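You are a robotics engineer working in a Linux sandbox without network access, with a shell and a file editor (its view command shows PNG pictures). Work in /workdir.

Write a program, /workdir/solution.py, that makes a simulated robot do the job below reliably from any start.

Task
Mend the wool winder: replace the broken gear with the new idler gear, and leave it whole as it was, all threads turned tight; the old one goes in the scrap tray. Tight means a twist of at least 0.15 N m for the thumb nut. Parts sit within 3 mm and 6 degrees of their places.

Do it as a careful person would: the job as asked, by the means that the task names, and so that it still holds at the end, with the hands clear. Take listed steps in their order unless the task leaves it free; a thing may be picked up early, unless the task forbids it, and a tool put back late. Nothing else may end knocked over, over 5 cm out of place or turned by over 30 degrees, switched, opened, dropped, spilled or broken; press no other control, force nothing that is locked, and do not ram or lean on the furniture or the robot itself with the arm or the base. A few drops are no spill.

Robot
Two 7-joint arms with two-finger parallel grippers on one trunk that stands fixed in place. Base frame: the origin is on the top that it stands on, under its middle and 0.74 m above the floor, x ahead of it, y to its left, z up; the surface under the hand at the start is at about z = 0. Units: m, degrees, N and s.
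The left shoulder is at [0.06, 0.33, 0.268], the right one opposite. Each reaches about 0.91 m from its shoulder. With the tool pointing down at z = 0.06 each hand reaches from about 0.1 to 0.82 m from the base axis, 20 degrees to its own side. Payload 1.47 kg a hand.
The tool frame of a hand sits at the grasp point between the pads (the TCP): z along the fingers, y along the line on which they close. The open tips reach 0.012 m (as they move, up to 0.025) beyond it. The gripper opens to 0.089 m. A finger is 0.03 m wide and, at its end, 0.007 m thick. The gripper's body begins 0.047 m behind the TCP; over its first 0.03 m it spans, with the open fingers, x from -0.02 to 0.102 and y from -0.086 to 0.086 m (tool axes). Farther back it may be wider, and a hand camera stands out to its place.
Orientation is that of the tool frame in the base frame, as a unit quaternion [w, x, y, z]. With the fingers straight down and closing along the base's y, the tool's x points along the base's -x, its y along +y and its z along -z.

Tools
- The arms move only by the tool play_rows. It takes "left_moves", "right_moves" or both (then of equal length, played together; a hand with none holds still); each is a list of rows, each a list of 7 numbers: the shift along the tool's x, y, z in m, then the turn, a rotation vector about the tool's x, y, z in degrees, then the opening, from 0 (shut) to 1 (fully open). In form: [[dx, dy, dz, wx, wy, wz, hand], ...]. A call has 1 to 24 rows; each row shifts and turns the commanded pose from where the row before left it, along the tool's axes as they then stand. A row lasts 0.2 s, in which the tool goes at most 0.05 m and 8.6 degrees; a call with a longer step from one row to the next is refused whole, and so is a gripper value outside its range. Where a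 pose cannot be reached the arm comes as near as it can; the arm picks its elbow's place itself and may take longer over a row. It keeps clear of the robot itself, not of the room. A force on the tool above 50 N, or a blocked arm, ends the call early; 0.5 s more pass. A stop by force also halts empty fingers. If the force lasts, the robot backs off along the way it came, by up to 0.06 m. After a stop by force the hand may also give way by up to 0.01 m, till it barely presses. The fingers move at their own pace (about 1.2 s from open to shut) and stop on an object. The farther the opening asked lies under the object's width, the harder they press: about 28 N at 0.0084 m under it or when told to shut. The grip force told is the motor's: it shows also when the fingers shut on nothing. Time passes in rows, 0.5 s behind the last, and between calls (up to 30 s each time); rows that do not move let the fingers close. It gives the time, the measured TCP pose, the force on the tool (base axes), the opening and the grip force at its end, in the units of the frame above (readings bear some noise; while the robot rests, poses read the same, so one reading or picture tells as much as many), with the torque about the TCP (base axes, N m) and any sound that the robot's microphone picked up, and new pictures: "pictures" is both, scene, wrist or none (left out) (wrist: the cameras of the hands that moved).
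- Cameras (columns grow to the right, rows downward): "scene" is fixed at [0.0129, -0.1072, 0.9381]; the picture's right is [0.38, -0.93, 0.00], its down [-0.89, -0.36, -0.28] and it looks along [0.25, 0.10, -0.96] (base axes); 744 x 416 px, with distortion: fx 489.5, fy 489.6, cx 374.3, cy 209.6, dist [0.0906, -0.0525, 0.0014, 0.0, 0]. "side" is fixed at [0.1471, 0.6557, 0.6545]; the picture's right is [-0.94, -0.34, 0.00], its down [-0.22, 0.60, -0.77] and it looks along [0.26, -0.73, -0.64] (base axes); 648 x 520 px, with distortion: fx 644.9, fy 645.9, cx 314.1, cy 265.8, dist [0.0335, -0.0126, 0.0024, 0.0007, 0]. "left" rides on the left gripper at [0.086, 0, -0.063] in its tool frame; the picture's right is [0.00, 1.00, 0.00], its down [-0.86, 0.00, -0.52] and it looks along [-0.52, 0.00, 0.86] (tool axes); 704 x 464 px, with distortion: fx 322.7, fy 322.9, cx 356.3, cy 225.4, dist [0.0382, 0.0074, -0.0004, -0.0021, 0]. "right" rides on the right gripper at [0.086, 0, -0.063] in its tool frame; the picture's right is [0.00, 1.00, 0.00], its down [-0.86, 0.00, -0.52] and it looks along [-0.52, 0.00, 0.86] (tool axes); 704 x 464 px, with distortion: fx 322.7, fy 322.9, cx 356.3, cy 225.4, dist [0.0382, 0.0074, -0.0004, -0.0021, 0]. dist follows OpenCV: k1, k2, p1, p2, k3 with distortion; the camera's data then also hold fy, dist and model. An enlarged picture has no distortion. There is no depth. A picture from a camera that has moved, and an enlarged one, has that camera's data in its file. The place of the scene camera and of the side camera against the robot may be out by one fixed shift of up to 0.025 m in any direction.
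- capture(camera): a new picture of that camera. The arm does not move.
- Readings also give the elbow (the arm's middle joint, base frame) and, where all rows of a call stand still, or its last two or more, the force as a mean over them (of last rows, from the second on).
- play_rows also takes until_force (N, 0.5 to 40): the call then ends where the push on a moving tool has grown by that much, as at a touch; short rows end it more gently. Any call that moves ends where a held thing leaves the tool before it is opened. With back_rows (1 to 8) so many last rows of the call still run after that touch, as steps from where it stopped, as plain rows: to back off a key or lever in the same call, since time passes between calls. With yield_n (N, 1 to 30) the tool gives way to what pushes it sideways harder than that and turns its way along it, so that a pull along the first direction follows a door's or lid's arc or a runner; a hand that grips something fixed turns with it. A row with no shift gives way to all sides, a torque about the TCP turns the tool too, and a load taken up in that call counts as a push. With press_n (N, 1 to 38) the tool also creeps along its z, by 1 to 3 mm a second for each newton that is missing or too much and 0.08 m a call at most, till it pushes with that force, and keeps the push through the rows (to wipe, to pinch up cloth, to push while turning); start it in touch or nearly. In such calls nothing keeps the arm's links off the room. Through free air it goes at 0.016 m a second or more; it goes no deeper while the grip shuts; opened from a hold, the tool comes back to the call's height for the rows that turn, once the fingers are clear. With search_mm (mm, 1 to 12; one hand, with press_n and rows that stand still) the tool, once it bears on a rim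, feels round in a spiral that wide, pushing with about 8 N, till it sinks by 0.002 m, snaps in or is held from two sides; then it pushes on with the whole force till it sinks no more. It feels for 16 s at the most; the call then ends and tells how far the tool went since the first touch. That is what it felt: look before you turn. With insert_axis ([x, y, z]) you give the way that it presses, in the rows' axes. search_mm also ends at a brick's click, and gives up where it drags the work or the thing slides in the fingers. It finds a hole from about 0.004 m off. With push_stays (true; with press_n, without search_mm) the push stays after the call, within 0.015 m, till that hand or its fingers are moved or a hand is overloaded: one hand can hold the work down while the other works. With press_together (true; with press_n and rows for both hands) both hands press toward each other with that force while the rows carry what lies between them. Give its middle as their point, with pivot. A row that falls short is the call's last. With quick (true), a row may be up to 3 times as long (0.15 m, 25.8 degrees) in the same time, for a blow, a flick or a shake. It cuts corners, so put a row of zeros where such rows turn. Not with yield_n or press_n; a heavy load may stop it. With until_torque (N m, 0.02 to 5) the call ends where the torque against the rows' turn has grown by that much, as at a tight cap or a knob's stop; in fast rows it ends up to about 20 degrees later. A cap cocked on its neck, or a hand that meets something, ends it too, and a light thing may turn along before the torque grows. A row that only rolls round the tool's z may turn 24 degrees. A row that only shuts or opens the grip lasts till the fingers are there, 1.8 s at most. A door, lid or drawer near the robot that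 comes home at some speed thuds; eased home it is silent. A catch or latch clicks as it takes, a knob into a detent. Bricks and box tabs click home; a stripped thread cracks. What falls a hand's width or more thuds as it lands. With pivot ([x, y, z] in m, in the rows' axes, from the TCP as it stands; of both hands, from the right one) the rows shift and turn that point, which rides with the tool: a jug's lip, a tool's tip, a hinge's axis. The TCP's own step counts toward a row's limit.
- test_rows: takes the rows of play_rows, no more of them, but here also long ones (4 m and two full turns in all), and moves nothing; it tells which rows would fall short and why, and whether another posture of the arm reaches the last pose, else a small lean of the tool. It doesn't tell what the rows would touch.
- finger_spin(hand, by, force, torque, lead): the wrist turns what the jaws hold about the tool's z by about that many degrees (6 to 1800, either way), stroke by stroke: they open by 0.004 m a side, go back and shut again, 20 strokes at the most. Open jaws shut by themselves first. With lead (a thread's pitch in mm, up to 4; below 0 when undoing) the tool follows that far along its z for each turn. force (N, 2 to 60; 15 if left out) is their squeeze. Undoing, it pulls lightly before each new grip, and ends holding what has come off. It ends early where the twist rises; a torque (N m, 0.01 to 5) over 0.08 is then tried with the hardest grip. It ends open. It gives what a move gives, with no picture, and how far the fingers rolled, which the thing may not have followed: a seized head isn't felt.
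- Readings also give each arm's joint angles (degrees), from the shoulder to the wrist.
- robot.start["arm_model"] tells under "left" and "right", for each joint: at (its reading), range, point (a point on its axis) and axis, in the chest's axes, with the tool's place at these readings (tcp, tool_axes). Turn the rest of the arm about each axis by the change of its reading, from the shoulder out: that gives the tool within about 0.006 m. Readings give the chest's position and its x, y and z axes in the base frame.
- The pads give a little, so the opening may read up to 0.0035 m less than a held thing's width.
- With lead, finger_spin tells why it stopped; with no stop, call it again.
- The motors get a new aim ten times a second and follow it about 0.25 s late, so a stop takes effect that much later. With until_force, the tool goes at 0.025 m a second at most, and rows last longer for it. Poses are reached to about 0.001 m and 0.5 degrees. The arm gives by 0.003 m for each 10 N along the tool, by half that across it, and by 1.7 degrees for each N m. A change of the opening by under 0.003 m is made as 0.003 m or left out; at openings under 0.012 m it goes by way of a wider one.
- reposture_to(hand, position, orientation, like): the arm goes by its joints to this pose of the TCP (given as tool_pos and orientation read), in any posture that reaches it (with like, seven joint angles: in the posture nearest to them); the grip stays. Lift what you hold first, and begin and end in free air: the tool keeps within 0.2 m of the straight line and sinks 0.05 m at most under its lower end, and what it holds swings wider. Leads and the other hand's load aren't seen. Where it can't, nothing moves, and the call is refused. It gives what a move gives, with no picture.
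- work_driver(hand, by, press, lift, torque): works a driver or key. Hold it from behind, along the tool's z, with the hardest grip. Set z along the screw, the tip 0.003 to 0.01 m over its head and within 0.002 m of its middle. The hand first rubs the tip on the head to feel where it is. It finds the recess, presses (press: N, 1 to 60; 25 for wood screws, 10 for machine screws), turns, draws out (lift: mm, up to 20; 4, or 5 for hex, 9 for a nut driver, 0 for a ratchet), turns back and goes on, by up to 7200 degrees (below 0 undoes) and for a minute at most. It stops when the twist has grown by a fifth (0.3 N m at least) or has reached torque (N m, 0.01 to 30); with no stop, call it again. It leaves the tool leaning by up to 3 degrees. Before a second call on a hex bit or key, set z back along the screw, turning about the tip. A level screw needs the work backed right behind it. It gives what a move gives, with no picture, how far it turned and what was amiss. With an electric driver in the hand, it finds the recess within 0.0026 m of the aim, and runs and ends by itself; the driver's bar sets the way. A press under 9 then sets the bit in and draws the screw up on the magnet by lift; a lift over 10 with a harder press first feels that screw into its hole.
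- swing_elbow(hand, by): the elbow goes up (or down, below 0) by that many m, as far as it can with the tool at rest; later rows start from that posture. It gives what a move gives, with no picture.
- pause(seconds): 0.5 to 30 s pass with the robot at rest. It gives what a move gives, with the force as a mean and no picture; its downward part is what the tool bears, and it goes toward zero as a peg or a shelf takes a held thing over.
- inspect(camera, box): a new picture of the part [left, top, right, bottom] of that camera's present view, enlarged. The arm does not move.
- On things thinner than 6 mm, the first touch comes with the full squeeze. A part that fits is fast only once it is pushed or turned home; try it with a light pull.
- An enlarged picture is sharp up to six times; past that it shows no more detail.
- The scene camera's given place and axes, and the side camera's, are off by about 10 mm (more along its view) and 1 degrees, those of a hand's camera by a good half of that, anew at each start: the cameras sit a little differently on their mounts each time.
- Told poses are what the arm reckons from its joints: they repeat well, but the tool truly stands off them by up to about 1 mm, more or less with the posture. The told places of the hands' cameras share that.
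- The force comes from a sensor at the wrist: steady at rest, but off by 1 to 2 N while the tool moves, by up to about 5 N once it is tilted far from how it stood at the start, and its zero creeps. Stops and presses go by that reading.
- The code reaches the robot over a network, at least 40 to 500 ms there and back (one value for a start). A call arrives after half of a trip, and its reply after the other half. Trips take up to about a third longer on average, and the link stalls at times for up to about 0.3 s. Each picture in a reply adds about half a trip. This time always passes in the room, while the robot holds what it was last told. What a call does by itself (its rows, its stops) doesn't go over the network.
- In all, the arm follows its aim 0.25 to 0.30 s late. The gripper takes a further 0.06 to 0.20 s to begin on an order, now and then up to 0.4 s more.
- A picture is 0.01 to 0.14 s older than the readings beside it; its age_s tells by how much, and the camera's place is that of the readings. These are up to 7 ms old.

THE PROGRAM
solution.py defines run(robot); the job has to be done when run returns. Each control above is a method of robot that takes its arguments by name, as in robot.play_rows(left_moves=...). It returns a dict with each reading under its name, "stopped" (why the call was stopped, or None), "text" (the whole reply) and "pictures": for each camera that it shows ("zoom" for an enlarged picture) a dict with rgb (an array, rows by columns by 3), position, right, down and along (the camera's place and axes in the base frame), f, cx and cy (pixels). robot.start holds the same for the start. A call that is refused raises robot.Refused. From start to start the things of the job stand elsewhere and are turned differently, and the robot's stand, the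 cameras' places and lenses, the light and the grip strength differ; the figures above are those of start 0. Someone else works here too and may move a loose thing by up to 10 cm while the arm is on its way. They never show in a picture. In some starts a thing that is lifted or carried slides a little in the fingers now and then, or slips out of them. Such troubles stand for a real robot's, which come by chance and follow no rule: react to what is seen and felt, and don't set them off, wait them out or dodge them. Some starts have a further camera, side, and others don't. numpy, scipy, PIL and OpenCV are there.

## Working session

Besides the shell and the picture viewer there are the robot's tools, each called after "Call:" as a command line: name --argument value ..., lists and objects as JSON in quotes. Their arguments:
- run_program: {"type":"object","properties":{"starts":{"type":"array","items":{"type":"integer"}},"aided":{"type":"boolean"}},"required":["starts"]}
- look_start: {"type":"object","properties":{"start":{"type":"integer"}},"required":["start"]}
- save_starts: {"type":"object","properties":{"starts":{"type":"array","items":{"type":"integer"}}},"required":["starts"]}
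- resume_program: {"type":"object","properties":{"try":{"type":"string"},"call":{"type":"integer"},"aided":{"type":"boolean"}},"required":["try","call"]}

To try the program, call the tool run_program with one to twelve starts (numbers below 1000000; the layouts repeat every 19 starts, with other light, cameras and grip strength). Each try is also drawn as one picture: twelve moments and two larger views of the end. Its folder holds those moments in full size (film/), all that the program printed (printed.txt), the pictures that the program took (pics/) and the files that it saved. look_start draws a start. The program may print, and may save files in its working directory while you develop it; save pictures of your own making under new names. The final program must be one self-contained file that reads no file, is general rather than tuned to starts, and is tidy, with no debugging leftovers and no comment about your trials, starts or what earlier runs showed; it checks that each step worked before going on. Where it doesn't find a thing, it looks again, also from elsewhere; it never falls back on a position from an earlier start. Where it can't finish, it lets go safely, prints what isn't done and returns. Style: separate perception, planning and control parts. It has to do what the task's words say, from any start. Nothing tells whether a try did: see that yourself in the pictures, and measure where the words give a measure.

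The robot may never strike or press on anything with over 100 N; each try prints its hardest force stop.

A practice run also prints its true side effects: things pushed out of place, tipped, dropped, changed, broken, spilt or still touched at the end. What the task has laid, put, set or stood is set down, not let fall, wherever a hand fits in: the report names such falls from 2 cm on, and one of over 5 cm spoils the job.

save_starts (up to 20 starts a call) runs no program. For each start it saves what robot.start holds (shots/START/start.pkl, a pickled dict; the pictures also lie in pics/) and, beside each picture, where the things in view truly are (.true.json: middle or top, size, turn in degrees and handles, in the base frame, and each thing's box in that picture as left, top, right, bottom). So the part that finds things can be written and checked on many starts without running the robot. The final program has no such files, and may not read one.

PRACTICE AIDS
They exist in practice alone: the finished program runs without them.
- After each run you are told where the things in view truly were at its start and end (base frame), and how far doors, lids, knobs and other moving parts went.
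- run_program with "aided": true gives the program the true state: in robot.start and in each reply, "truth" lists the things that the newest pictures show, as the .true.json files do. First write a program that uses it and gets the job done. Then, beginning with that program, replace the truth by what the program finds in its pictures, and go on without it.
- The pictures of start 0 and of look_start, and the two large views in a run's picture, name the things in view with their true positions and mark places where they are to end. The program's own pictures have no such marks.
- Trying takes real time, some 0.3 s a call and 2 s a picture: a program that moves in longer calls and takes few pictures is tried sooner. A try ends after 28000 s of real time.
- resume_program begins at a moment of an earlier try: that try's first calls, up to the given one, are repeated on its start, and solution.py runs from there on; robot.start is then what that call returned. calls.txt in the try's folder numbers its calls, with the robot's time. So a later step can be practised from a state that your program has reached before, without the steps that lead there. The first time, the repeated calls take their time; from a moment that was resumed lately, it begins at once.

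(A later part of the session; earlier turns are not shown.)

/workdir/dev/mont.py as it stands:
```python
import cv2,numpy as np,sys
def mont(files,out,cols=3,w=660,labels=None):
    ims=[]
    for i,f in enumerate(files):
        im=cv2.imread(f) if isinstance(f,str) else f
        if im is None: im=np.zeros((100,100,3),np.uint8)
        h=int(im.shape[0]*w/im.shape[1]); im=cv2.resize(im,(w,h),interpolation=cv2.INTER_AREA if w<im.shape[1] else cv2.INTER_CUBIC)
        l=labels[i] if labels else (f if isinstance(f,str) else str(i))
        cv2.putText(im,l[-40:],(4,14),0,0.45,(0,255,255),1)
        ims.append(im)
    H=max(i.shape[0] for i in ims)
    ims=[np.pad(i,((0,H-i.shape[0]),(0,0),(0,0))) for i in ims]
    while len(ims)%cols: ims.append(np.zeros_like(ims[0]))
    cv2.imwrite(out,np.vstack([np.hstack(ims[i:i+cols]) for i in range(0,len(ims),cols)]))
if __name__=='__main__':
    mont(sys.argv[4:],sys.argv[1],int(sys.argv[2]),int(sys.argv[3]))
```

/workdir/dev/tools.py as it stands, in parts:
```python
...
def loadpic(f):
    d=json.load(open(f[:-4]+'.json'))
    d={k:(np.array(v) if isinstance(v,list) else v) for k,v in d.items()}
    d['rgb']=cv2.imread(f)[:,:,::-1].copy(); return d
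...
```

Call:
run_program --starts '[2,4,8,10,11,14]' --aided true

```text
start 2: the program ran to its end; ended at 37 s after 20 calls; force stops 0; side effects: none; picture: runs/017_start2/film.png
truly, at the start (base frame, m): drive gear middle [0.365, -0.005, 0.043], turned -90.0 degrees; spindle gear middle [0.365, -0.089, 0.042], turned -90.0 degrees; idler gear middle [0.441, 0.041, 0.006], turned -99.0 degrees; bridge plate middle [0.365, -0.041, 0.036], turned -90.0 degrees; thumb nut middle [0.365, -0.053, 0.048], turned -90.0 degrees; crank middle [0.365, 0.008, 0.077], turned -90.0 degrees; winding cone middle [0.365, -0.093, 0.104], turned -90.0 degrees; broken gear middle [0.365, -0.053, 0.024], turned -90.0 degrees; dish top [0.37, -0.308, 0.004], turned -58.0 degrees; wool winder leaflet middle [0.617, -0.079, 0.133], turned -94.0 degrees; finial middle [0.355, 0.29, 0.015], turned 180.0 degrees; scrap tray middle [0.37, -0.308, 0.009], turned -58.0 degrees
truly, at the end (base frame, m): drive gear middle [0.365, -0.005, 0.043], turned -90.0 degrees; spindle gear middle [0.365, -0.089, 0.042], turned -90.0 degrees; idler gear middle [0.441, 0.041, 0.006], turned -99.0 degrees; bridge plate middle [0.365, -0.041, 0.036], turned -90.0 degrees; thumb nut middle [0.365, -0.053, 0.048], turned -90.0 degrees; crank middle [0.365, 0.008, 0.077], turned -90.0 degrees; winding cone middle [0.365, -0.093, 0.104], turned -90.0 degrees; broken gear middle [0.365, -0.053, 0.024], turned -90.0 degrees; dish top [0.37, -0.308, 0.004], turned -58.0 degrees; wool winder leaflet middle [0.617, -0.079, 0.133], turned -94.0 degrees; bust section middle [0.408, 0.4, 0.04], turned -100.0 degrees; padded arm middle [0.272, 0.354, 0.007], turned -93.0 degrees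; padded arm middle [0.273, 0.434, 0.007], turned -86.0 degrees; finial middle [0.355, 0.29, 0.015], turned 180.0 degrees; scrap tray middle [0.37, -0.308, 0.009], turned -58.0 degrees; dress form foot middle [0.335, 0.55, 0.013], turned -90.0 degrees
left [0.253 0.201 0.354] [43.1, -29.7, -14.9, 122.1, 5.8, 108.2, -147.7] -152
right [ 0.254 -0.18   0.353] [66.5, -32.4, -29.2, 121.5, 1.7, 105.8, -136.1] 131
right [ 0.354 -0.355  0.322] [48.9, -32.2, -49.5, 119.3, -4.5, 99.2, -127.3] 127
left [ 0.338 -0.052  0.283] [50.9, 6.8, -2.8, 98.9, 11.5, 84.5, -133.8] -128
left [ 0.356 -0.079  0.283] [50.9, -1.4, -1.9, 112.2, 14.4, 61.5, -62.3] -53
left [0.3   0.383 0.354] [41.4, -41.8, -43.0, 120.2, -7.1, 107.7, -126.2] -152
right [ 0.316 -0.07   0.239] [74.9, -19.3, -27.7, 131.5, -6.7, 70.3, -148.9] 137
right [ 0.378 -0.068  0.244] [64.1, -8.1, -35.5, 123.2, 20.5, 71.6, -113.6] 85
right [0.364 0.017 0.233] [67.8, -1.7, -18.8, 118.0, -0.7, 63.7, -41.0] 22
right [ 0.375 -0.041  0.244] [60.1, -20.1, -16.8, 138.5, -7.3, 45.8, 3.3] -17

start 4: the program ran to its end; ended at 22 s after 20 calls; force stops 0; side effects: none; picture: runs/017_start4/film.png
truly, at the start (base frame, m): drive gear middle [0.265, -0.055, 0.043], turned -90.0 degrees; spindle gear middle [0.265, -0.139, 0.042], turned -90.0 degrees; idler gear middle [0.07, 0.084, 0.006], turned 139.0 degrees; bridge plate middle [0.265, -0.091, 0.036], turned -90.0 degrees; thumb nut middle [0.265, -0.103, 0.048], turned -90.0 degrees; crank middle [0.265, -0.042, 0.077], turned -90.0 degrees; winding cone middle [0.265, -0.143, 0.104], turned -90.0 degrees; broken gear middle [0.265, -0.103, 0.024], turned -90.0 degrees; dish top [0.201, -0.347, 0.004], turned -56.0 degrees; wool winder leaflet middle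 [0.468, -0.05, 0.133], turned -102.0 degrees; scrap tray middle [0.201, -0.347, 0.009], turned -56.0 degrees
truly, at the end (base frame, m): drive gear middle [0.265, -0.055, 0.043], turned -90.0 degrees; spindle gear middle [0.265, -0.139, 0.042], turned -90.0 degrees; idler gear middle [0.07, 0.084, 0.006], turned 139.0 degrees; bridge plate middle [0.265, -0.091, 0.036], turned -90.0 degrees; thumb nut middle [0.265, -0.103, 0.048], turned -90.0 degrees; crank middle [0.265, -0.042, 0.077], turned -90.0 degrees; winding cone middle [0.265, -0.143, 0.104], turned -90.0 degrees; broken gear middle [0.265, -0.103, 0.024], turned -90.0 degrees; dish top [0.201, -0.347, 0.004], turned -56.0 degrees; wool winder leaflet middle [0.468, -0.05, 0.133], turned -102.0 degrees; bust section middle [0.308, 0.35, 0.04], turned -100.0 degrees; scrap tray middle [0.201, -0.347, 0.009], turned -56.0 degrees; dress form leaflet middle [0.524, 0.5, 0.133], turned -90.0 degrees; finial middle [0.255, 0.24, 0.015], turned 180.0 degrees; dress form foot middle [0.235, 0.5, 0.013], turned -90.0 degrees; padded arm middle [0.173, 0.384, 0.007], turned -86.0 degrees
t [ 0.355 -0.355  0.322] [-113.3, -62.7, 55.4, 112.6, 41.0, 130.8, 159.7] 161
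!! None _finger_force: 0.1
right_joint angles: [-113.2, -62.7, 55.3, 112.6, 41.0, 130.8, 159.7]
right_elbow: [0.1969, -0.1199, 0.429]
left joints allow a turn about the tool's z of: [0.0, -20.0]
chest position: [-0.0001, -0.0002, 0.2679]
chest axes: [[1.0, -0.0001, 0.0], [0.0001, 1.0, 0.0], [0.0, 0.0, 1.0]]
left [ 0.241 -0.002  0.307] [42.1, -11.2, 9.1, 115.2, 15.9, 87.8, -131.2] -124
!! None 889
right_finger_force: 0.1
right_joint angles: [-113.2, -62.7, 55.3, 112.6, 41.0, 130.8, 159.7]
right_elbow: [0.1969, -0.1199, 0.429]
left joints allow a turn about the tool's z of: [0.0, 0.0]
chest position: [-0.0001, -0.0002, 0.2679]
chest axes: [[1.0, 0.0, 0.0], [0.0, 1.0, 0.0], [0.0, 0.0, 1.0]]
left [ 0.245 -0.03   0.302] [41.3, -10.3, 10.9, 116.0, 18.6, 81.6, -115.5] -107
left [0.301 0.382 0.352] [19.8, -31.4, -31.1, 120.5, 0.6, 106.7, -139.8] -154
!! None out of reach, approached as far as the arm can: row 9 (row 9: the arm would meet the robot's body; short by 0.008 m and 2.0 degrees)
right joints allow a turn about the tool's z of: [50.0, 0.0]
chest position: [-0.0001, -0.0002, 0.2679]
chest axes: [[1.0, 0.0, 0.0], [0.0, 1.0, 0.0], [0.0, 0.0, 1.0]]
right [ 0.245 -0.169  0.256] [-93.1, -114.2, 29.2, 131.4, 46.1, 154.9, 112.1] 163
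!! None ut of reach, approached as far as the arm can: row 8 (row 8: the arm would meet the robot's body; short by 0.007 m and 6.0 degrees)
right joints allow a turn about the tool's z of: [0.0, -70.0]
chest position: [-0.0001, -0.0002, 0.2679]
chest axes: [[1.0, 0.0, 0.0], [0.0, 1.0, 0.0], [0.0, 0.0, 1.0]]
right [ 0.271 -0.131  0.247] [-106.1, -114.3, 30.1, 124.0, 49.8, 171.5, 141.3] 129
!! None out of reach, approached as far as the arm can: row 1 (row 1: the arm would meet the robot's body; short by 0.01 m and 6.0 degrees)
right joints allow a turn about the tool's z of: [0.0, -70.0]
chest position: [-0.0001, -0.0002, 0.2679]
chest axes: [[1.0, 0.0, 0.0], [0.0, 1.0, 0.0], [0.0, 0.0, 1.0]]
right [ 0.271 -0.131  0.247] [-106.1, -114.3, 30.1, 124.1, 49.9, 171.4, 141.3] 129
!! None ut of reach, approached as far as the arm can: row 1 (row 1: the arm would meet the robot's body; short by 0.003 m and 8.0 degrees)
right joints allow a turn about the tool's z of: [0.0, -70.0]
chest position: [-0.0001, -0.0002, 0.2679]
chest axes: [[1.0, 0.0, 0.0], [0.0, 1.0, 0.0], [0.0, 0.0, 1.0]]
right [ 0.271 -0.131  0.247] [-106.1, -114.3, 30.1, 124.0, 49.9, 171.4, 141.3] 129

start 8: the program ran to its end; ended at 31 s after 20 calls; force stops 0; side effects: none; picture: runs/017_start8/film.png
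truly, at the start (base frame, m): drive gear middle [0.315, 0.095, 0.043], turned -90.0 degrees; idler gear middle [0.068, 0.189, 0.006], turned 30.0 degrees; bridge plate middle [0.315, 0.059, 0.036], turned -90.0 degrees; thumb nut middle [0.315, 0.047, 0.048], turned -90.0 degrees; crank middle [0.315, 0.108, 0.077], turned -90.0 degrees; winding cone middle [0.315, 0.007, 0.104], turned -90.0 degrees; broken gear middle [0.315, 0.047, 0.024], turned -90.0 degrees; dish top [0.238, -0.181, 0.004], turned -86.0 degrees; wool winder leaflet middle [0.487, 0.084, 0.133], turned -90.0 degrees; finial middle [0.305, 0.39, 0.015], turned 180.0 degrees; scrap tray middle [0.238, -0.181, 0.009], turned -86.0 degrees
truly, at the end (base frame, m): drive gear middle [0.315, 0.095, 0.043], turned -90.0 degrees; idler gear middle [0.068, 0.189, 0.006], turned 30.0 degrees; bridge plate middle [0.315, 0.059, 0.036], turned -90.0 degrees; thumb nut middle [0.315, 0.047, 0.048], turned -90.0 degrees; crank middle [0.315, 0.108, 0.077], turned -90.0 degrees; winding cone middle [0.315, 0.007, 0.104], turned -90.0 degrees; broken gear middle [0.315, 0.047, 0.024], turned -90.0 degrees; dish top [0.238, -0.181, 0.004], turned -86.0 degrees; wool winder leaflet middle [0.487, 0.084, 0.133], turned -90.0 degrees; finial middle [0.305, 0.39, 0.015], turned 180.0 degrees; bust section middle [0.358, 0.5, 0.04], turned -100.0 degrees; scrap tray middle [0.238, -0.181, 0.009], turned -86.0 degrees; padded arm middle [0.222, 0.454, 0.007], turned -93.0 degrees; padded arm middle [0.224, 0.534, 0.007], turned -86.0 degrees; dress form foot middle [0.285, 0.65, 0.013], turned -90.0 degrees
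left [0.254 0.2   0.354] [50.0, -30.5, -19.9, 122.0, 4.2, 107.8, -144.8] -144
right [ 0.251 -0.18   0.352] [25.9, -27.0, 0.2, 121.3, 11.3, 108.1, -152.5] 149
right [ 0.355 -0.354  0.324] [8.6, -19.3, -20.0, 118.9, 8.0, 99.9, -144.2] 146
left [0.288 0.047 0.282] [55.6, -14.0, -10.0, 121.5, 8.5, 82.7, -135.9] -124
left [0.308 0.022 0.284] [44.8, -22.2, -0.2, 132.3, 14.3, 63.1, -66.1] -49
left [0.303 0.382 0.354] [41.2, -40.3, -43.2, 119.6, -6.6, 107.6, -127.0] -144
right [0.265 0.03  0.238] [39.6, -8.2, 18.3, 123.0, 5.9, 68.9, -144.8] 141
right [0.329 0.034 0.244] [30.7, -3.7, 11.0, 120.8, 28.3, 66.9, -105.6] 90
right [0.316 0.117 0.232] [39.4, 9.2, 22.3, 105.8, -3.9, 65.8, -26.8] 30
right [0.327 0.06  0.244] [34.9, -10.9, 20.8, 130.0, 1.7, 45.4, 9.8] -11

start 10: the program ran to its end; ended at 27 s after 20 calls; force stops 0; side effects: none; picture: runs/017_start10/film.png
truly, at the start (base frame, m): drive gear middle [0.365, -0.005, 0.043], turned -90.0 degrees; idler gear middle [0.423, 0.091, 0.006], turned -148.0 degrees; bridge plate middle [0.365, -0.041, 0.036], turned -90.0 degrees; thumb nut middle [0.365, -0.053, 0.048], turned -90.0 degrees; crank middle [0.365, 0.008, 0.077], turned -90.0 degrees; winding cone middle [0.365, -0.093, 0.104], turned -90.0 degrees; broken gear middle [0.365, -0.053, 0.024], turned -90.0 degrees; dish top [0.228, -0.204, 0.004], turned -59.0 degrees; wool winder leaflet middle [0.6, -0.07, 0.133], turned -93.0 degrees; scrap tray middle [0.228, -0.204, 0.009], turned -59.0 degrees
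truly, at the end (base frame, m): drive gear middle [0.365, -0.005, 0.043], turned -90.0 degrees; idler gear middle [0.423, 0.091, 0.006], turned -148.0 degrees; bridge plate middle [0.365, -0.041, 0.036], turned -90.0 degrees; thumb nut middle [0.365, -0.053, 0.048], turned -90.0 degrees; crank middle [0.365, 0.008, 0.077], turned -90.0 degrees; winding cone middle [0.365, -0.093, 0.104], turned -90.0 degrees; broken gear middle [0.365, -0.053, 0.024], turned -90.0 degrees; dish top [0.228, -0.204, 0.004], turned -59.0 degrees; wool winder leaflet middle [0.6, -0.07, 0.133], turned -93.0 degrees; scrap tray middle [0.228, -0.204, 0.009], turned -59.0 degrees; bust section middle [0.408, 0.4, 0.04], turned -100.0 degrees; padded arm middle [0.272, 0.354, 0.007], turned -93.0 degrees; padded arm middle [0.273, 0.434, 0.007], turned -86.0 degrees; finial middle [0.355, 0.29, 0.015], turned 180.0 degrees; dress form foot middle [0.335, 0.55, 0.013], turned -90.0 degrees; dress form leaflet middle [0.624, 0.55, 0.133], turned -90.0 degrees
left [0.253 0.201 0.354] [36.6, -28.9, -10.2, 122.1, 7.2, 108.4, -150.4] -155
right [ 0.254 -0.18   0.353] [80.1, -37.5, -37.6, 121.5, -2.7, 105.8, -128.5] 126
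right [ 0.354 -0.356  0.322] [60.6, -41.0, -55.4, 118.9, -10.7, 100.5, -119.1] 124
left [ 0.337 -0.052  0.283] [45.1, 6.7, 3.5, 99.0, 10.8, 84.4, -133.6] -131
left [ 0.357 -0.079  0.283] [45.1, -1.5, 3.8, 112.4, 14.5, 61.3, -61.9] -56
left [0.303 0.383 0.355] [34.5, -36.6, -39.8, 119.4, -4.2, 107.5, -131.9] -156
right [ 0.317 -0.071  0.237] [93.1, -23.8, -43.2, 131.4, -14.5, 71.4, -141.6] 132
right [ 0.379 -0.067  0.244] [86.4, -11.8, -55.9, 123.3, 15.8, 70.2, -109.5] 81
right [0.364 0.016 0.232] [81.3, -2.0, -32.1, 118.2, -1.4, 63.5, -40.3] 18
right [ 0.377 -0.041  0.244] [71.3, -21.5, -27.2, 138.1, -13.1, 46.5, 7.4] -21

start 11: the program ran to its end; ended at 25 s after 20 calls; force stops 0; side effects: none; picture: runs/017_start11/film.png
truly, at the start (base frame, m): drive gear middle [0.365, 0.145, 0.043], turned -90.0 degrees; idler gear middle [0.222, 0.164, 0.006], turned -121.0 degrees; bridge plate middle [0.365, 0.109, 0.036], turned -90.0 degrees; thumb nut middle [0.365, 0.097, 0.048], turned -90.0 degrees; crank middle [0.365, 0.158, 0.077], turned -90.0 degrees; winding cone middle [0.365, 0.057, 0.104], turned -90.0 degrees; broken gear middle [0.365, 0.097, 0.024], turned -90.0 degrees; dish top [0.251, -0.128, 0.004], turned -72.0 degrees; wool winder leaflet middle [0.518, 0.164, 0.133], turned -87.0 degrees; finial middle [0.355, 0.44, 0.015], turned 180.0 degrees; scrap tray middle [0.251, -0.128, 0.009], turned -72.0 degrees; padded arm middle [0.272, 0.504, 0.007], turned -93.0 degrees; bust section middle [0.408, 0.55, 0.04], turned -100.0 degrees; padded arm middle [0.274, 0.584, 0.007], turned -86.0 degrees
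truly, at the end (base frame, m): drive gear middle [0.365, 0.145, 0.043], turned -90.0 degrees; idler gear middle [0.222, 0.164, 0.006], turned -121.0 degrees; bridge plate middle [0.365, 0.109, 0.036], turned -90.0 degrees; thumb nut middle [0.365, 0.097, 0.048], turned -90.0 degrees; crank middle [0.365, 0.158, 0.077], turned -90.0 degrees; winding cone middle [0.365, 0.057, 0.104], turned -90.0 degrees; broken gear middle [0.365, 0.097, 0.024], turned -90.0 degrees; dish top [0.251, -0.128, 0.004], turned -72.0 degrees; wool winder leaflet middle [0.518, 0.164, 0.133], turned -87.0 degrees; finial middle [0.355, 0.44, 0.015], turned 180.0 degrees; scrap tray middle [0.251, -0.128, 0.009], turned -72.0 degrees; padded arm middle [0.272, 0.504, 0.007], turned -93.0 degrees; bust section middle [0.408, 0.55, 0.04], turned -100.0 degrees; padded arm middle [0.274, 0.584, 0.007], turned -86.0 degrees
left [0.254 0.2   0.353] [61.7, -33.4, -27.5, 122.3, 1.2, 107.2, -139.1] -127
right [ 0.252 -0.181  0.353] [34.0, -27.4, -6.0, 121.4, 9.6, 107.4, -149.6] 150
right [ 0.354 -0.354  0.322] [16.5, -20.4, -26.4, 119.1, 6.2, 99.7, -142.0] 147
left [0.338 0.095 0.283] [65.7, -13.4, -27.9, 119.1, 3.2, 84.8, -141.8] -118
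left [0.358 0.071 0.284] [54.8, -21.7, -18.6, 130.6, 8.0, 64.4, -71.0] -44
left [0.303 0.382 0.353] [48.8, -45.8, -46.2, 119.7, -10.0, 108.5, -120.8] -128
right [0.316 0.079 0.238] [46.4, 5.3, 10.7, 108.5, 2.1, 70.4, -143.9] 144
right [0.377 0.083 0.244] [38.2, 9.2, 4.4, 105.8, 26.5, 68.1, -103.0] 90
right [0.364 0.167 0.232] [55.4, 22.1, 3.9, 87.2, -1.9, 71.0, -30.1] 32
right [0.377 0.11  0.244] [55.2, 2.8, -0.3, 115.9, -2.9, 46.3, 11.3] -9

start 14: the program ran to its end; ended at 26 s after 20 calls; force stops 0; side effects: none; picture: runs/017_start14/film.png
truly, at the start (base frame, m): drive gear middle [0.215, 0.095, 0.043], turned -90.0 degrees; idler gear middle [0.124, 0.026, 0.006], turned 90.0 degrees; bridge plate middle [0.215, 0.059, 0.036], turned -90.0 degrees; thumb nut middle [0.215, 0.047, 0.048], turned -90.0 degrees; crank middle [0.215, 0.109, 0.077], turned -90.0 degrees; winding cone middle [0.215, 0.007, 0.104], turned -90.0 degrees; broken gear middle [0.215, 0.047, 0.024], turned -90.0 degrees; dish top [0.227, -0.226, 0.004], turned -75.0 degrees; wool winder leaflet middle [0.426, 0.068, 0.133], turned -83.0 degrees; scrap tray middle [0.227, -0.226, 0.009], turned -75.0 degrees; finial middle [0.205, 0.39, 0.015], turned -180.0 degrees
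truly, at the end (base frame, m): drive gear middle [0.215, 0.095, 0.043], turned -90.0 degrees; idler gear middle [0.124, 0.026, 0.006], turned 90.0 degrees; bridge plate middle [0.215, 0.059, 0.036], turned -90.0 degrees; thumb nut middle [0.215, 0.047, 0.048], turned -90.0 degrees; crank middle [0.215, 0.109, 0.077], turned -90.0 degrees; winding cone middle [0.215, 0.007, 0.104], turned -90.0 degrees; broken gear middle [0.215, 0.047, 0.024], turned -90.0 degrees; dish top [0.227, -0.226, 0.004], turned -75.0 degrees; wool winder leaflet middle [0.426, 0.068, 0.133], turned -83.0 degrees; bust section middle [0.258, 0.5, 0.04], turned -100.0 degrees; finial middle [0.205, 0.39, 0.015], turned -180.0 degrees; scrap tray middle [0.227, -0.226, 0.009], turned -75.0 degrees; padded arm middle [0.122, 0.454, 0.007], turned -93.0 degrees; dress form leaflet middle [0.474, 0.65, 0.133], turned -90.0 degrees; padded arm middle [0.123, 0.534, 0.007], turned -86.0 degrees
left [0.253 0.2   0.354] [41.4, -29.3, -13.5, 121.9, 6.2, 108.3, -148.4] -150
right [ 0.254 -0.18   0.353] [63.9, -31.4, -27.5, 121.3, 2.6, 105.9, -137.5] 136
right [ 0.355 -0.356  0.321] [46.7, -30.6, -48.6, 119.3, -3.3, 98.7, -129.2] 132
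left [0.186 0.047 0.283] [48.7, -26.8, 6.3, 132.4, 15.1, 83.5, -128.7] -117
left [0.208 0.02  0.284] [34.5, -37.4, 18.4, 141.6, 25.3, 67.3, -63.5] -43
left [0.302 0.382 0.354] [34.4, -36.9, -39.9, 120.0, -4.0, 107.3, -131.2] -151
right [0.168 0.031 0.237] [76.0, -15.7, -4.4, 131.0, 2.9, 67.9, -129.5] 114
right [0.229 0.032 0.244] [67.0, -17.8, -13.3, 135.6, 24.1, 59.7, -92.6] 65
right [0.215 0.115 0.232] [63.8, 0.3, 7.1, 116.0, -0.3, 63.8, -18.9] 5
right [0.227 0.058 0.244] [57.2, -19.7, 11.1, 138.1, -2.4, 47.6, 24.7] -38
```

```bash
cd /workdir; python3 - <<'EOF'
import pickle,numpy as np
for i in range(19):
    s=pickle.load(open(f'shots/{i}/start.pkl','rb'))
    print(i,'L',np.round(s['left_tool_pos'],2),np.round(s['left_joint angles']).astype(int),'R',np.round(s['right_tool_pos'],2),np.round(s['right_joint angles']).astype(int),np.round(s['right_elbow'],2))
EOF
cat runs/017_start4/printed.txt | cut -c1-220 | head -30; cat runs/017_start4/calls.txt | cut -c1-200 | head -8
```

```text
0 L [0.36 0.16 0.37] [  61  -28  -23  118  -10   88 -139] R [ 0.36 -0.15  0.39] [  64  -26  -24  113  -10   91 -138] [ 0.04 -0.41  0.55]
1 L [0.36 0.16 0.33] [  62  -29  -24  125  -12   82 -138] R [ 0.36 -0.15  0.38] [  63  -26  -23  114  -10   90 -139] [ 0.04 -0.41  0.55]
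2 L [0.38 0.07 0.35] [  47  -13   -8  111   -2   82 -140] R [ 0.33 -0.22  0.39] [  63  -40  -24  120  -15   96 -138] [ 0.01 -0.47  0.52]
3 L [ 0.39 -0.04  0.33] [  35    4   14   95   -1   81 -131] R [ 0.38 -0.44  0.4 ] [-62 -30  30 112  15  94 145] [ 0.03 -0.22  0.54]
4 L [ 0.39 -0.    0.4 ] [  40    0    5   88    0   92 -135] R [ 0.34 -0.43  0.38] [-49 -38  20 123  12  93 147] [-0.02 -0.21  0.53]
5 L [0.35 0.18 0.37] [  52  -31  -18  121   -9   88 -143] R [ 0.36 -0.15  0.36] [  57  -26  -20  118   -8   87 -140] [ 0.03 -0.41  0.55]
6 L [0.49 0.09 0.3 ] [  13    3   16  102   -1   75 -150] R [ 0.39 -0.25  0.3 ] [  74  -42  -44  129  -28   85 -138] [ 0.05 -0.5   0.51]
7 L [0.42 0.19 0.3 ] [  39  -19  -15  123   -5   75 -155] R [ 0.4  -0.23  0.33] [  77  -36  -44  121  -24   87 -139] [ 0.06 -0.48  0.53]
8 L [0.34 0.19 0.39] [  49  -32  -16  118   -8   92 -144] R [ 0.46 -0.08  0.37] [  27   -2    5   95    0   87 -148] [ 0.1  -0.31  0.56]
9 L [0.4  0.24 0.33] [  53  -30  -29  124  -14   82 -151] R [ 0.49 -0.08  0.38] [   9    5   22   87   -2   88 -149] [ 0.13 -0.3   0.56]
10 L [0.32 0.05 0.4 ] [  41  -17    5  106    2   92 -134] R [ 0.41 -0.22  0.33] [  78  -35  -45  121  -24   86 -139] [ 0.07 -0.47  0.53]
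11 L [0.35 0.3  0.35] [  55  -46  -31  128  -22   93 -149] R [ 0.39 -0.04  0.33] [  37   -8    4  108    0   80 -139] [ 0.07 -0.32  0.57]
12 L [0.46 0.08 0.39] [  28    0    4   90    0   90 -148] R [ 0.33 -0.21  0.38] [  64  -38  -25  121  -15   95 -138] [ 0.02 -0.47  0.53]
13 L [0.35 0.17 0.38] [  61  -30  -23  117  -11   92 -139] R [ 0.41 -0.21  0.32] [  80  -33  -46  120  -23   84 -139] [ 0.07 -0.46  0.53]
14 L [0.37 0.13 0.32] [  42  -22   -8  123   -3   79 -144] R [ 0.35 -0.18  0.36] [  62  -33  -24  122  -13   88 -138] [ 0.02 -0.45  0.54]
15 L [0.4  0.29 0.34] [  80  -48  -48  121  -33   94 -139] R [ 0.38 -0.08  0.39] [  40  -13   -2  104    0   88 -142] [ 0.05 -0.34  0.56]
16 L [0.35 0.17 0.38] [  61  -30  -23  117  -11   91 -139] R [ 0.35 -0.18  0.33] [  61  -33  -24  126  -13   84 -138] [ 0.02 -0.44  0.54]
17 L [0.37 0.13 0.38] [  52  -22  -15  113   -6   89 -142] R [ 0.36 -0.16  0.36] [  65  -29  -25  119  -12   88 -138] [ 0.04 -0.43  0.55]
18 L [0.37 0.13 0.34] [  53  -23  -16  121   -6   82 -141] R [ 0.43 -0.18  0.31] [  84  -27  -50  119  -21   80 -139] [ 0.09 -0.44  0.54]
left [0.252 0.201 0.354] [33.6, -28.9, -7.9, 122.1, 7.7, 108.7, -151.5] -153
right [ 0.253 -0.18   0.353] [-58.7, -56.7, 47.4, 116.3, 31.2, 129.2, 160.6] 164
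right [ 0.355 -0.355  0.322] [-113.3, -62.7, 55.4, 112.6, 41.0, 130.8, 159.7] 161
!! None _finger_force: 0.1
right_joint angles: [-113.2, -62.7, 55.3, 112.6, 41.0, 130.8, 159.7]
right_elbow: [0.1969, -0.1199, 0.429]
left joints allow a turn about the tool's z of: [0.0, -20.0]
chest position: [-0.0001, -0.0002, 0.2679]
chest axes: [[1.0, -0.0001, 0.0], [0.0001, 1.0, 0.0], [0.0, 0.0, 1.0]]
left [ 0.241 -0.002  0.307] [42.1, -11.2, 9.1, 115.2, 15.9, 87.8, -131.2] -124
!! None 889
right_finger_force: 0.1
right_joint angles: [-113.2, -62.7, 55.3, 112.6, 41.0, 130.8, 159.7]
right_elbow: [0.1969, -0.1199, 0.429]
left joints allow a turn about the tool's z of: [0.0, 0.0]
chest position: [-0.0001, -0.0002, 0.2679]
chest axes: [[1.0, 0.0, 0.0], [0.0, 1.0, 0.0], [0.0, 0.0, 1.0]]
left [ 0.245 -0.03   0.302] [41.3, -10.3, 10.9, 116.0, 18.6, 81.6, -115.5] -107
left [0.301 0.382 0.352] [19.8, -31.4, -31.1, 120.5, 0.6, 106.7, -139.8] -154
!! None out of reach, approached as far as the arm can: row 9 (row 9: the arm would meet the robot's body; short by 0.008 m and 2.0 degrees)
right joints allow a turn about the tool's z of: [50.0, 0.0]
chest position: [-0.0001, -0.0002, 0.2679]
chest axes: [[1.0, 0.0, 0.0], [0.0, 1.0, 0.0], [0.0, 0.0, 1.0]]
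right [ 0.245 -0.169  0.256] [-93.1, -114.2, 29.2, 131.4, 46.1, 154.9, 112.1] 163
!! None ut of reach, approached as far as the arm can: row 8 (row 8: the arm would meet the robot's body; short by 0.007 m and 6.0 degrees)
right joints allow a turn about the tool's z of: [0.0, -70.0]
chest position: [-0.0001, -0.0002, 0.2679]
chest axes: [[1.0, 0.0, 0.0], [0.0, 1.0, 0.0], [0.0, 0.0, 1.0]]
right [ 0.271 -0.131  0.247] [-106.1, -114.3, 30.1, 124.0, 49.8, 171.5, 141.3] 129
!! None out of reach, approached as far as the arm can: row 1 (row 1: the arm would meet the robot's body; short by 0.01 m and 6.0 degrees)
1 2.3 s play_rows
2 4.5 s play_rows
3 4.7 s capture
4 4.9 s capture
5 7.0 s play_rows
6 7.2 s capture
7 9.1 s play_rows
8 9.2 s capture
```

View /workdir/runs/017_start4/film.png

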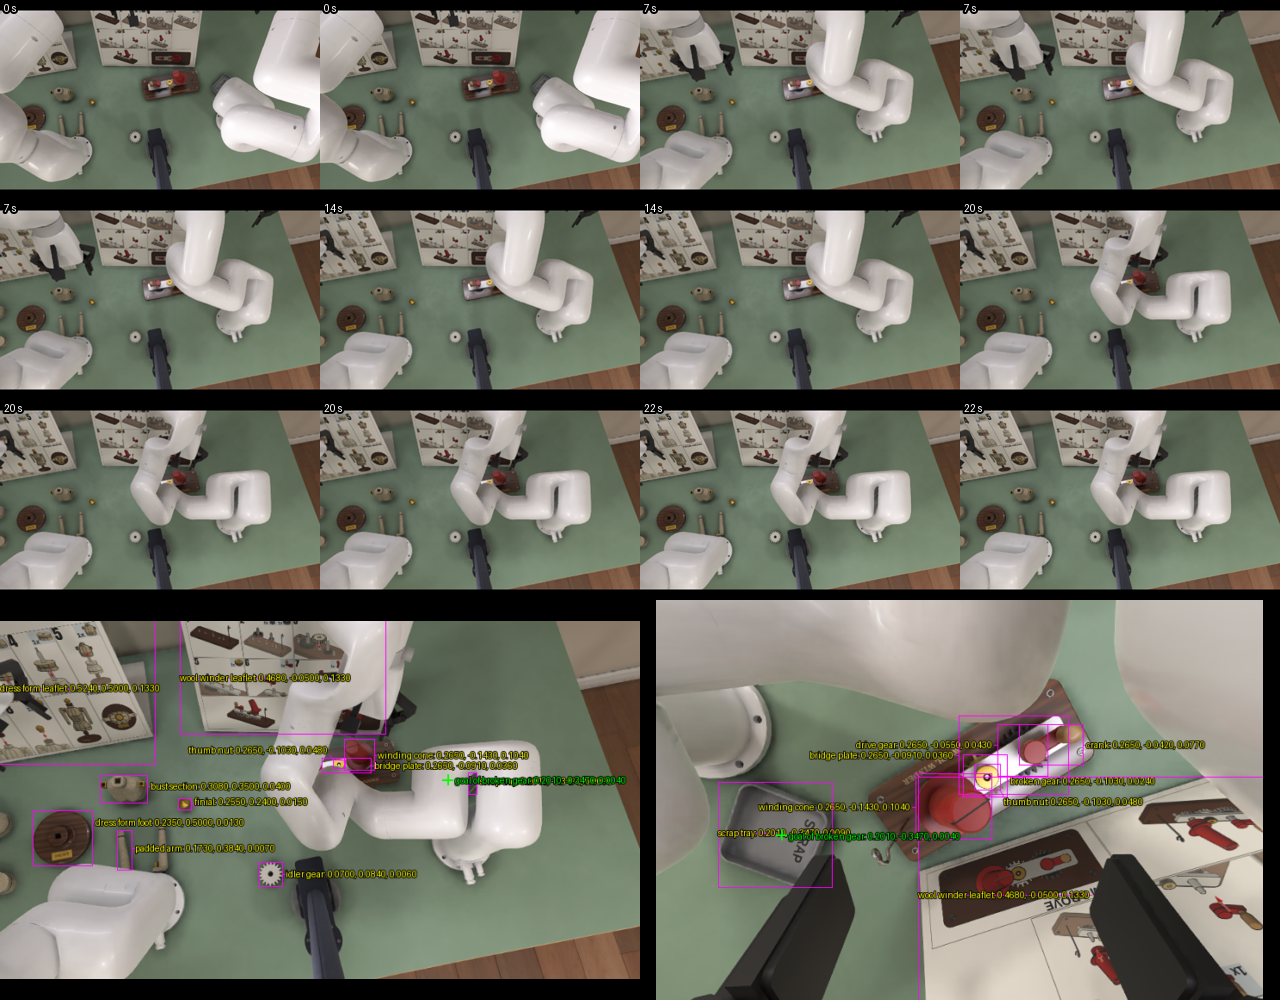

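```bash
cd /workdir; python3 dev/mont.py dev/m.png 4 495 $(for s in 2 8 10 11 14; do ls runs/017_start$s/pics/0{03,04,06,12}_*.png; done); ls runs/017_start2/pics | grep png | tr '\n' ' '
```

```text
000_left.png 000_right.png 000_scene.png 000_side.png 003_left.png 004_right.png 007_right.png 010_left.png 012_left.png 015_left.png 017_right.png 020_right.png 022_right.png 025_right.png ls: cannot access 'runs/017_start2/pics/006_*.png': No such file or directory
ls: cannot access 'runs/017_start8/pics/006_*.png': No such file or directory
ls: cannot access 'runs/017_start10/pics/006_*.png': No such file or directory
ls: cannot access 'runs/017_start11/pics/006_*.png': No such file or directory
ls: cannot access 'runs/017_start11/pics/012_*.png': No such file or directory
ls: cannot access 'runs/017_start14/pics/006_*.png': No such file or directory
ls: cannot access 'runs/017_start14/pics/012_*.png': No such file or directory
```

View /workdir/dev/m.png

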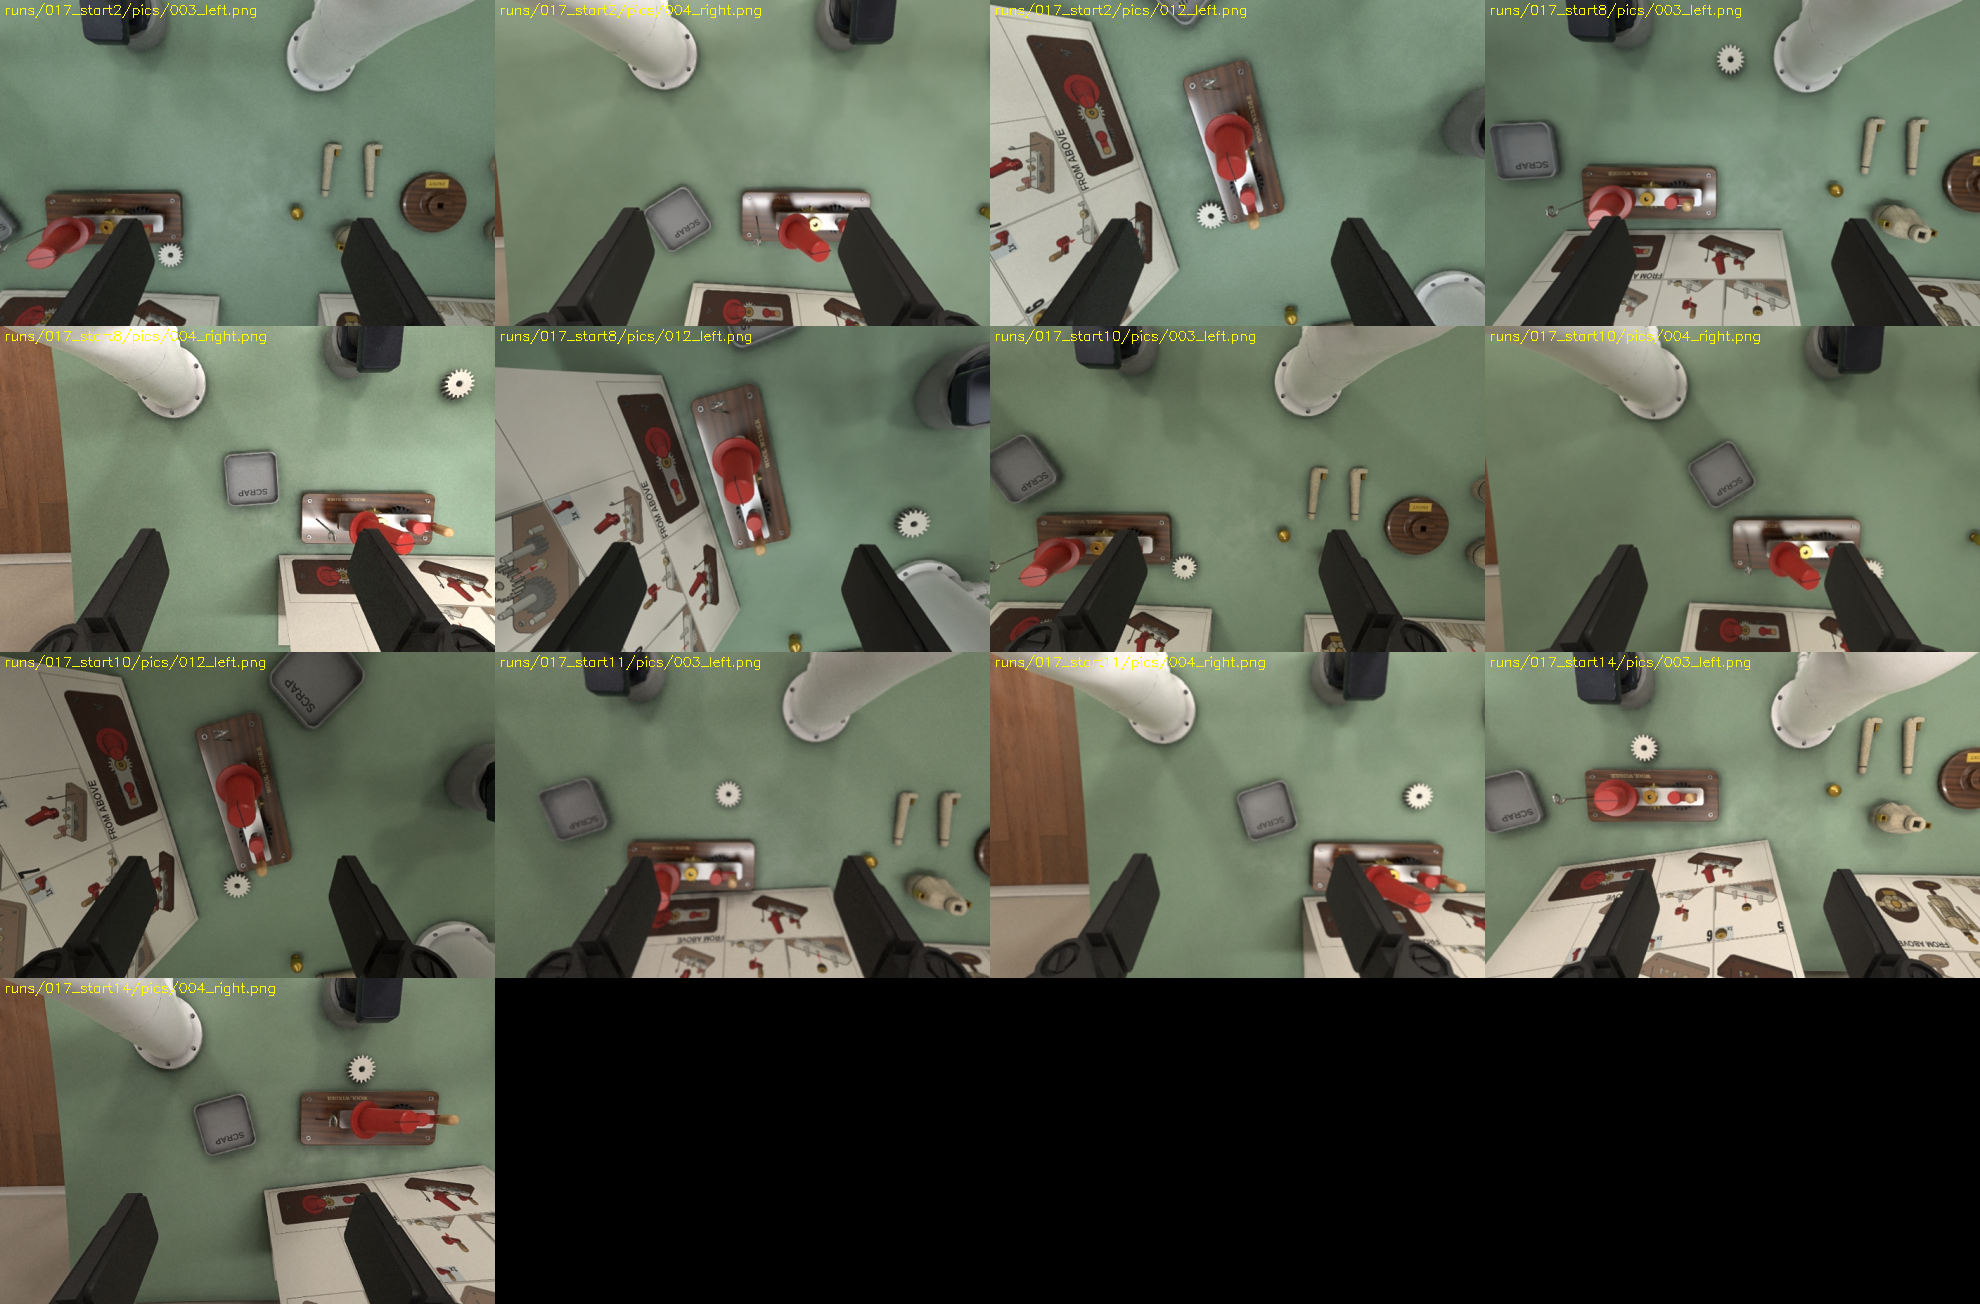

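```bash
cd /workdir; cat > dev/t7.py <<'EOF'
import sys,glob; sys.path.insert(0,'dev')
from tools import *; from core import *; from mont import mont
def chroma(rgb):
    l=np.log(cv2.GaussianBlur(rgb.astype(np.float32),(0,0),0.8)+8)
    return np.dstack([l[...,0]-l[...,1],l[...,2]-l[...,1]])
ims=[]
for s in (2,8,10,14):
    for f in sorted(glob.glob(f'runs/017_start{s}/pics/*_left.png'))[1:2]+sorted(glob.glob(f'runs/017_start{s}/pics/*_right.png'))[1:2]:
        rgb=loadpic(f)['rgb']; c=chroma(rgb); t=np.median(c[:280].reshape(-1,2),axis=0); print(f,t.round(2))
        d=c-t
        # scatter
        H,_,_=np.histogram2d(d[...,0].ravel(),d[...,1].ravel(),bins=116,range=[[-.3,.86],[-.7,.46]])
        sc=cv2.applyColorMap((np.log1p(H)/np.log1p(H.max())*255).astype(np.uint8),cv2.COLORMAP_JET); sc=cv2.resize(sc,(464,464),interpolation=cv2.INTER_NEAREST)
        a=cv2.applyColorMap(np.clip((d[...,0]+0.1)/0.35*255,0,255).astype(np.uint8),cv2.COLORMAP_JET)
        ims.append(np.hstack([a,sc]))
mont(ims,'dev/m.png',2,960)
EOF
python3 dev/t7.py
```

```text
runs/017_start2/pics/003_left.png [-0.17 -0.15]
runs/017_start2/pics/004_right.png [-0.13 -0.17]
runs/017_start8/pics/003_left.png [-0.16 -0.17]
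runs/017_start8/pics/004_right.png [-0.11 -0.18]
runs/017_start10/pics/003_left.png [-0.13 -0.22]
runs/017_start10/pics/004_right.png [-0.12 -0.22]
runs/017_start14/pics/003_left.png [-0.11 -0.19]
runs/017_start14/pics/004_right.png [-0.11 -0.19]
```

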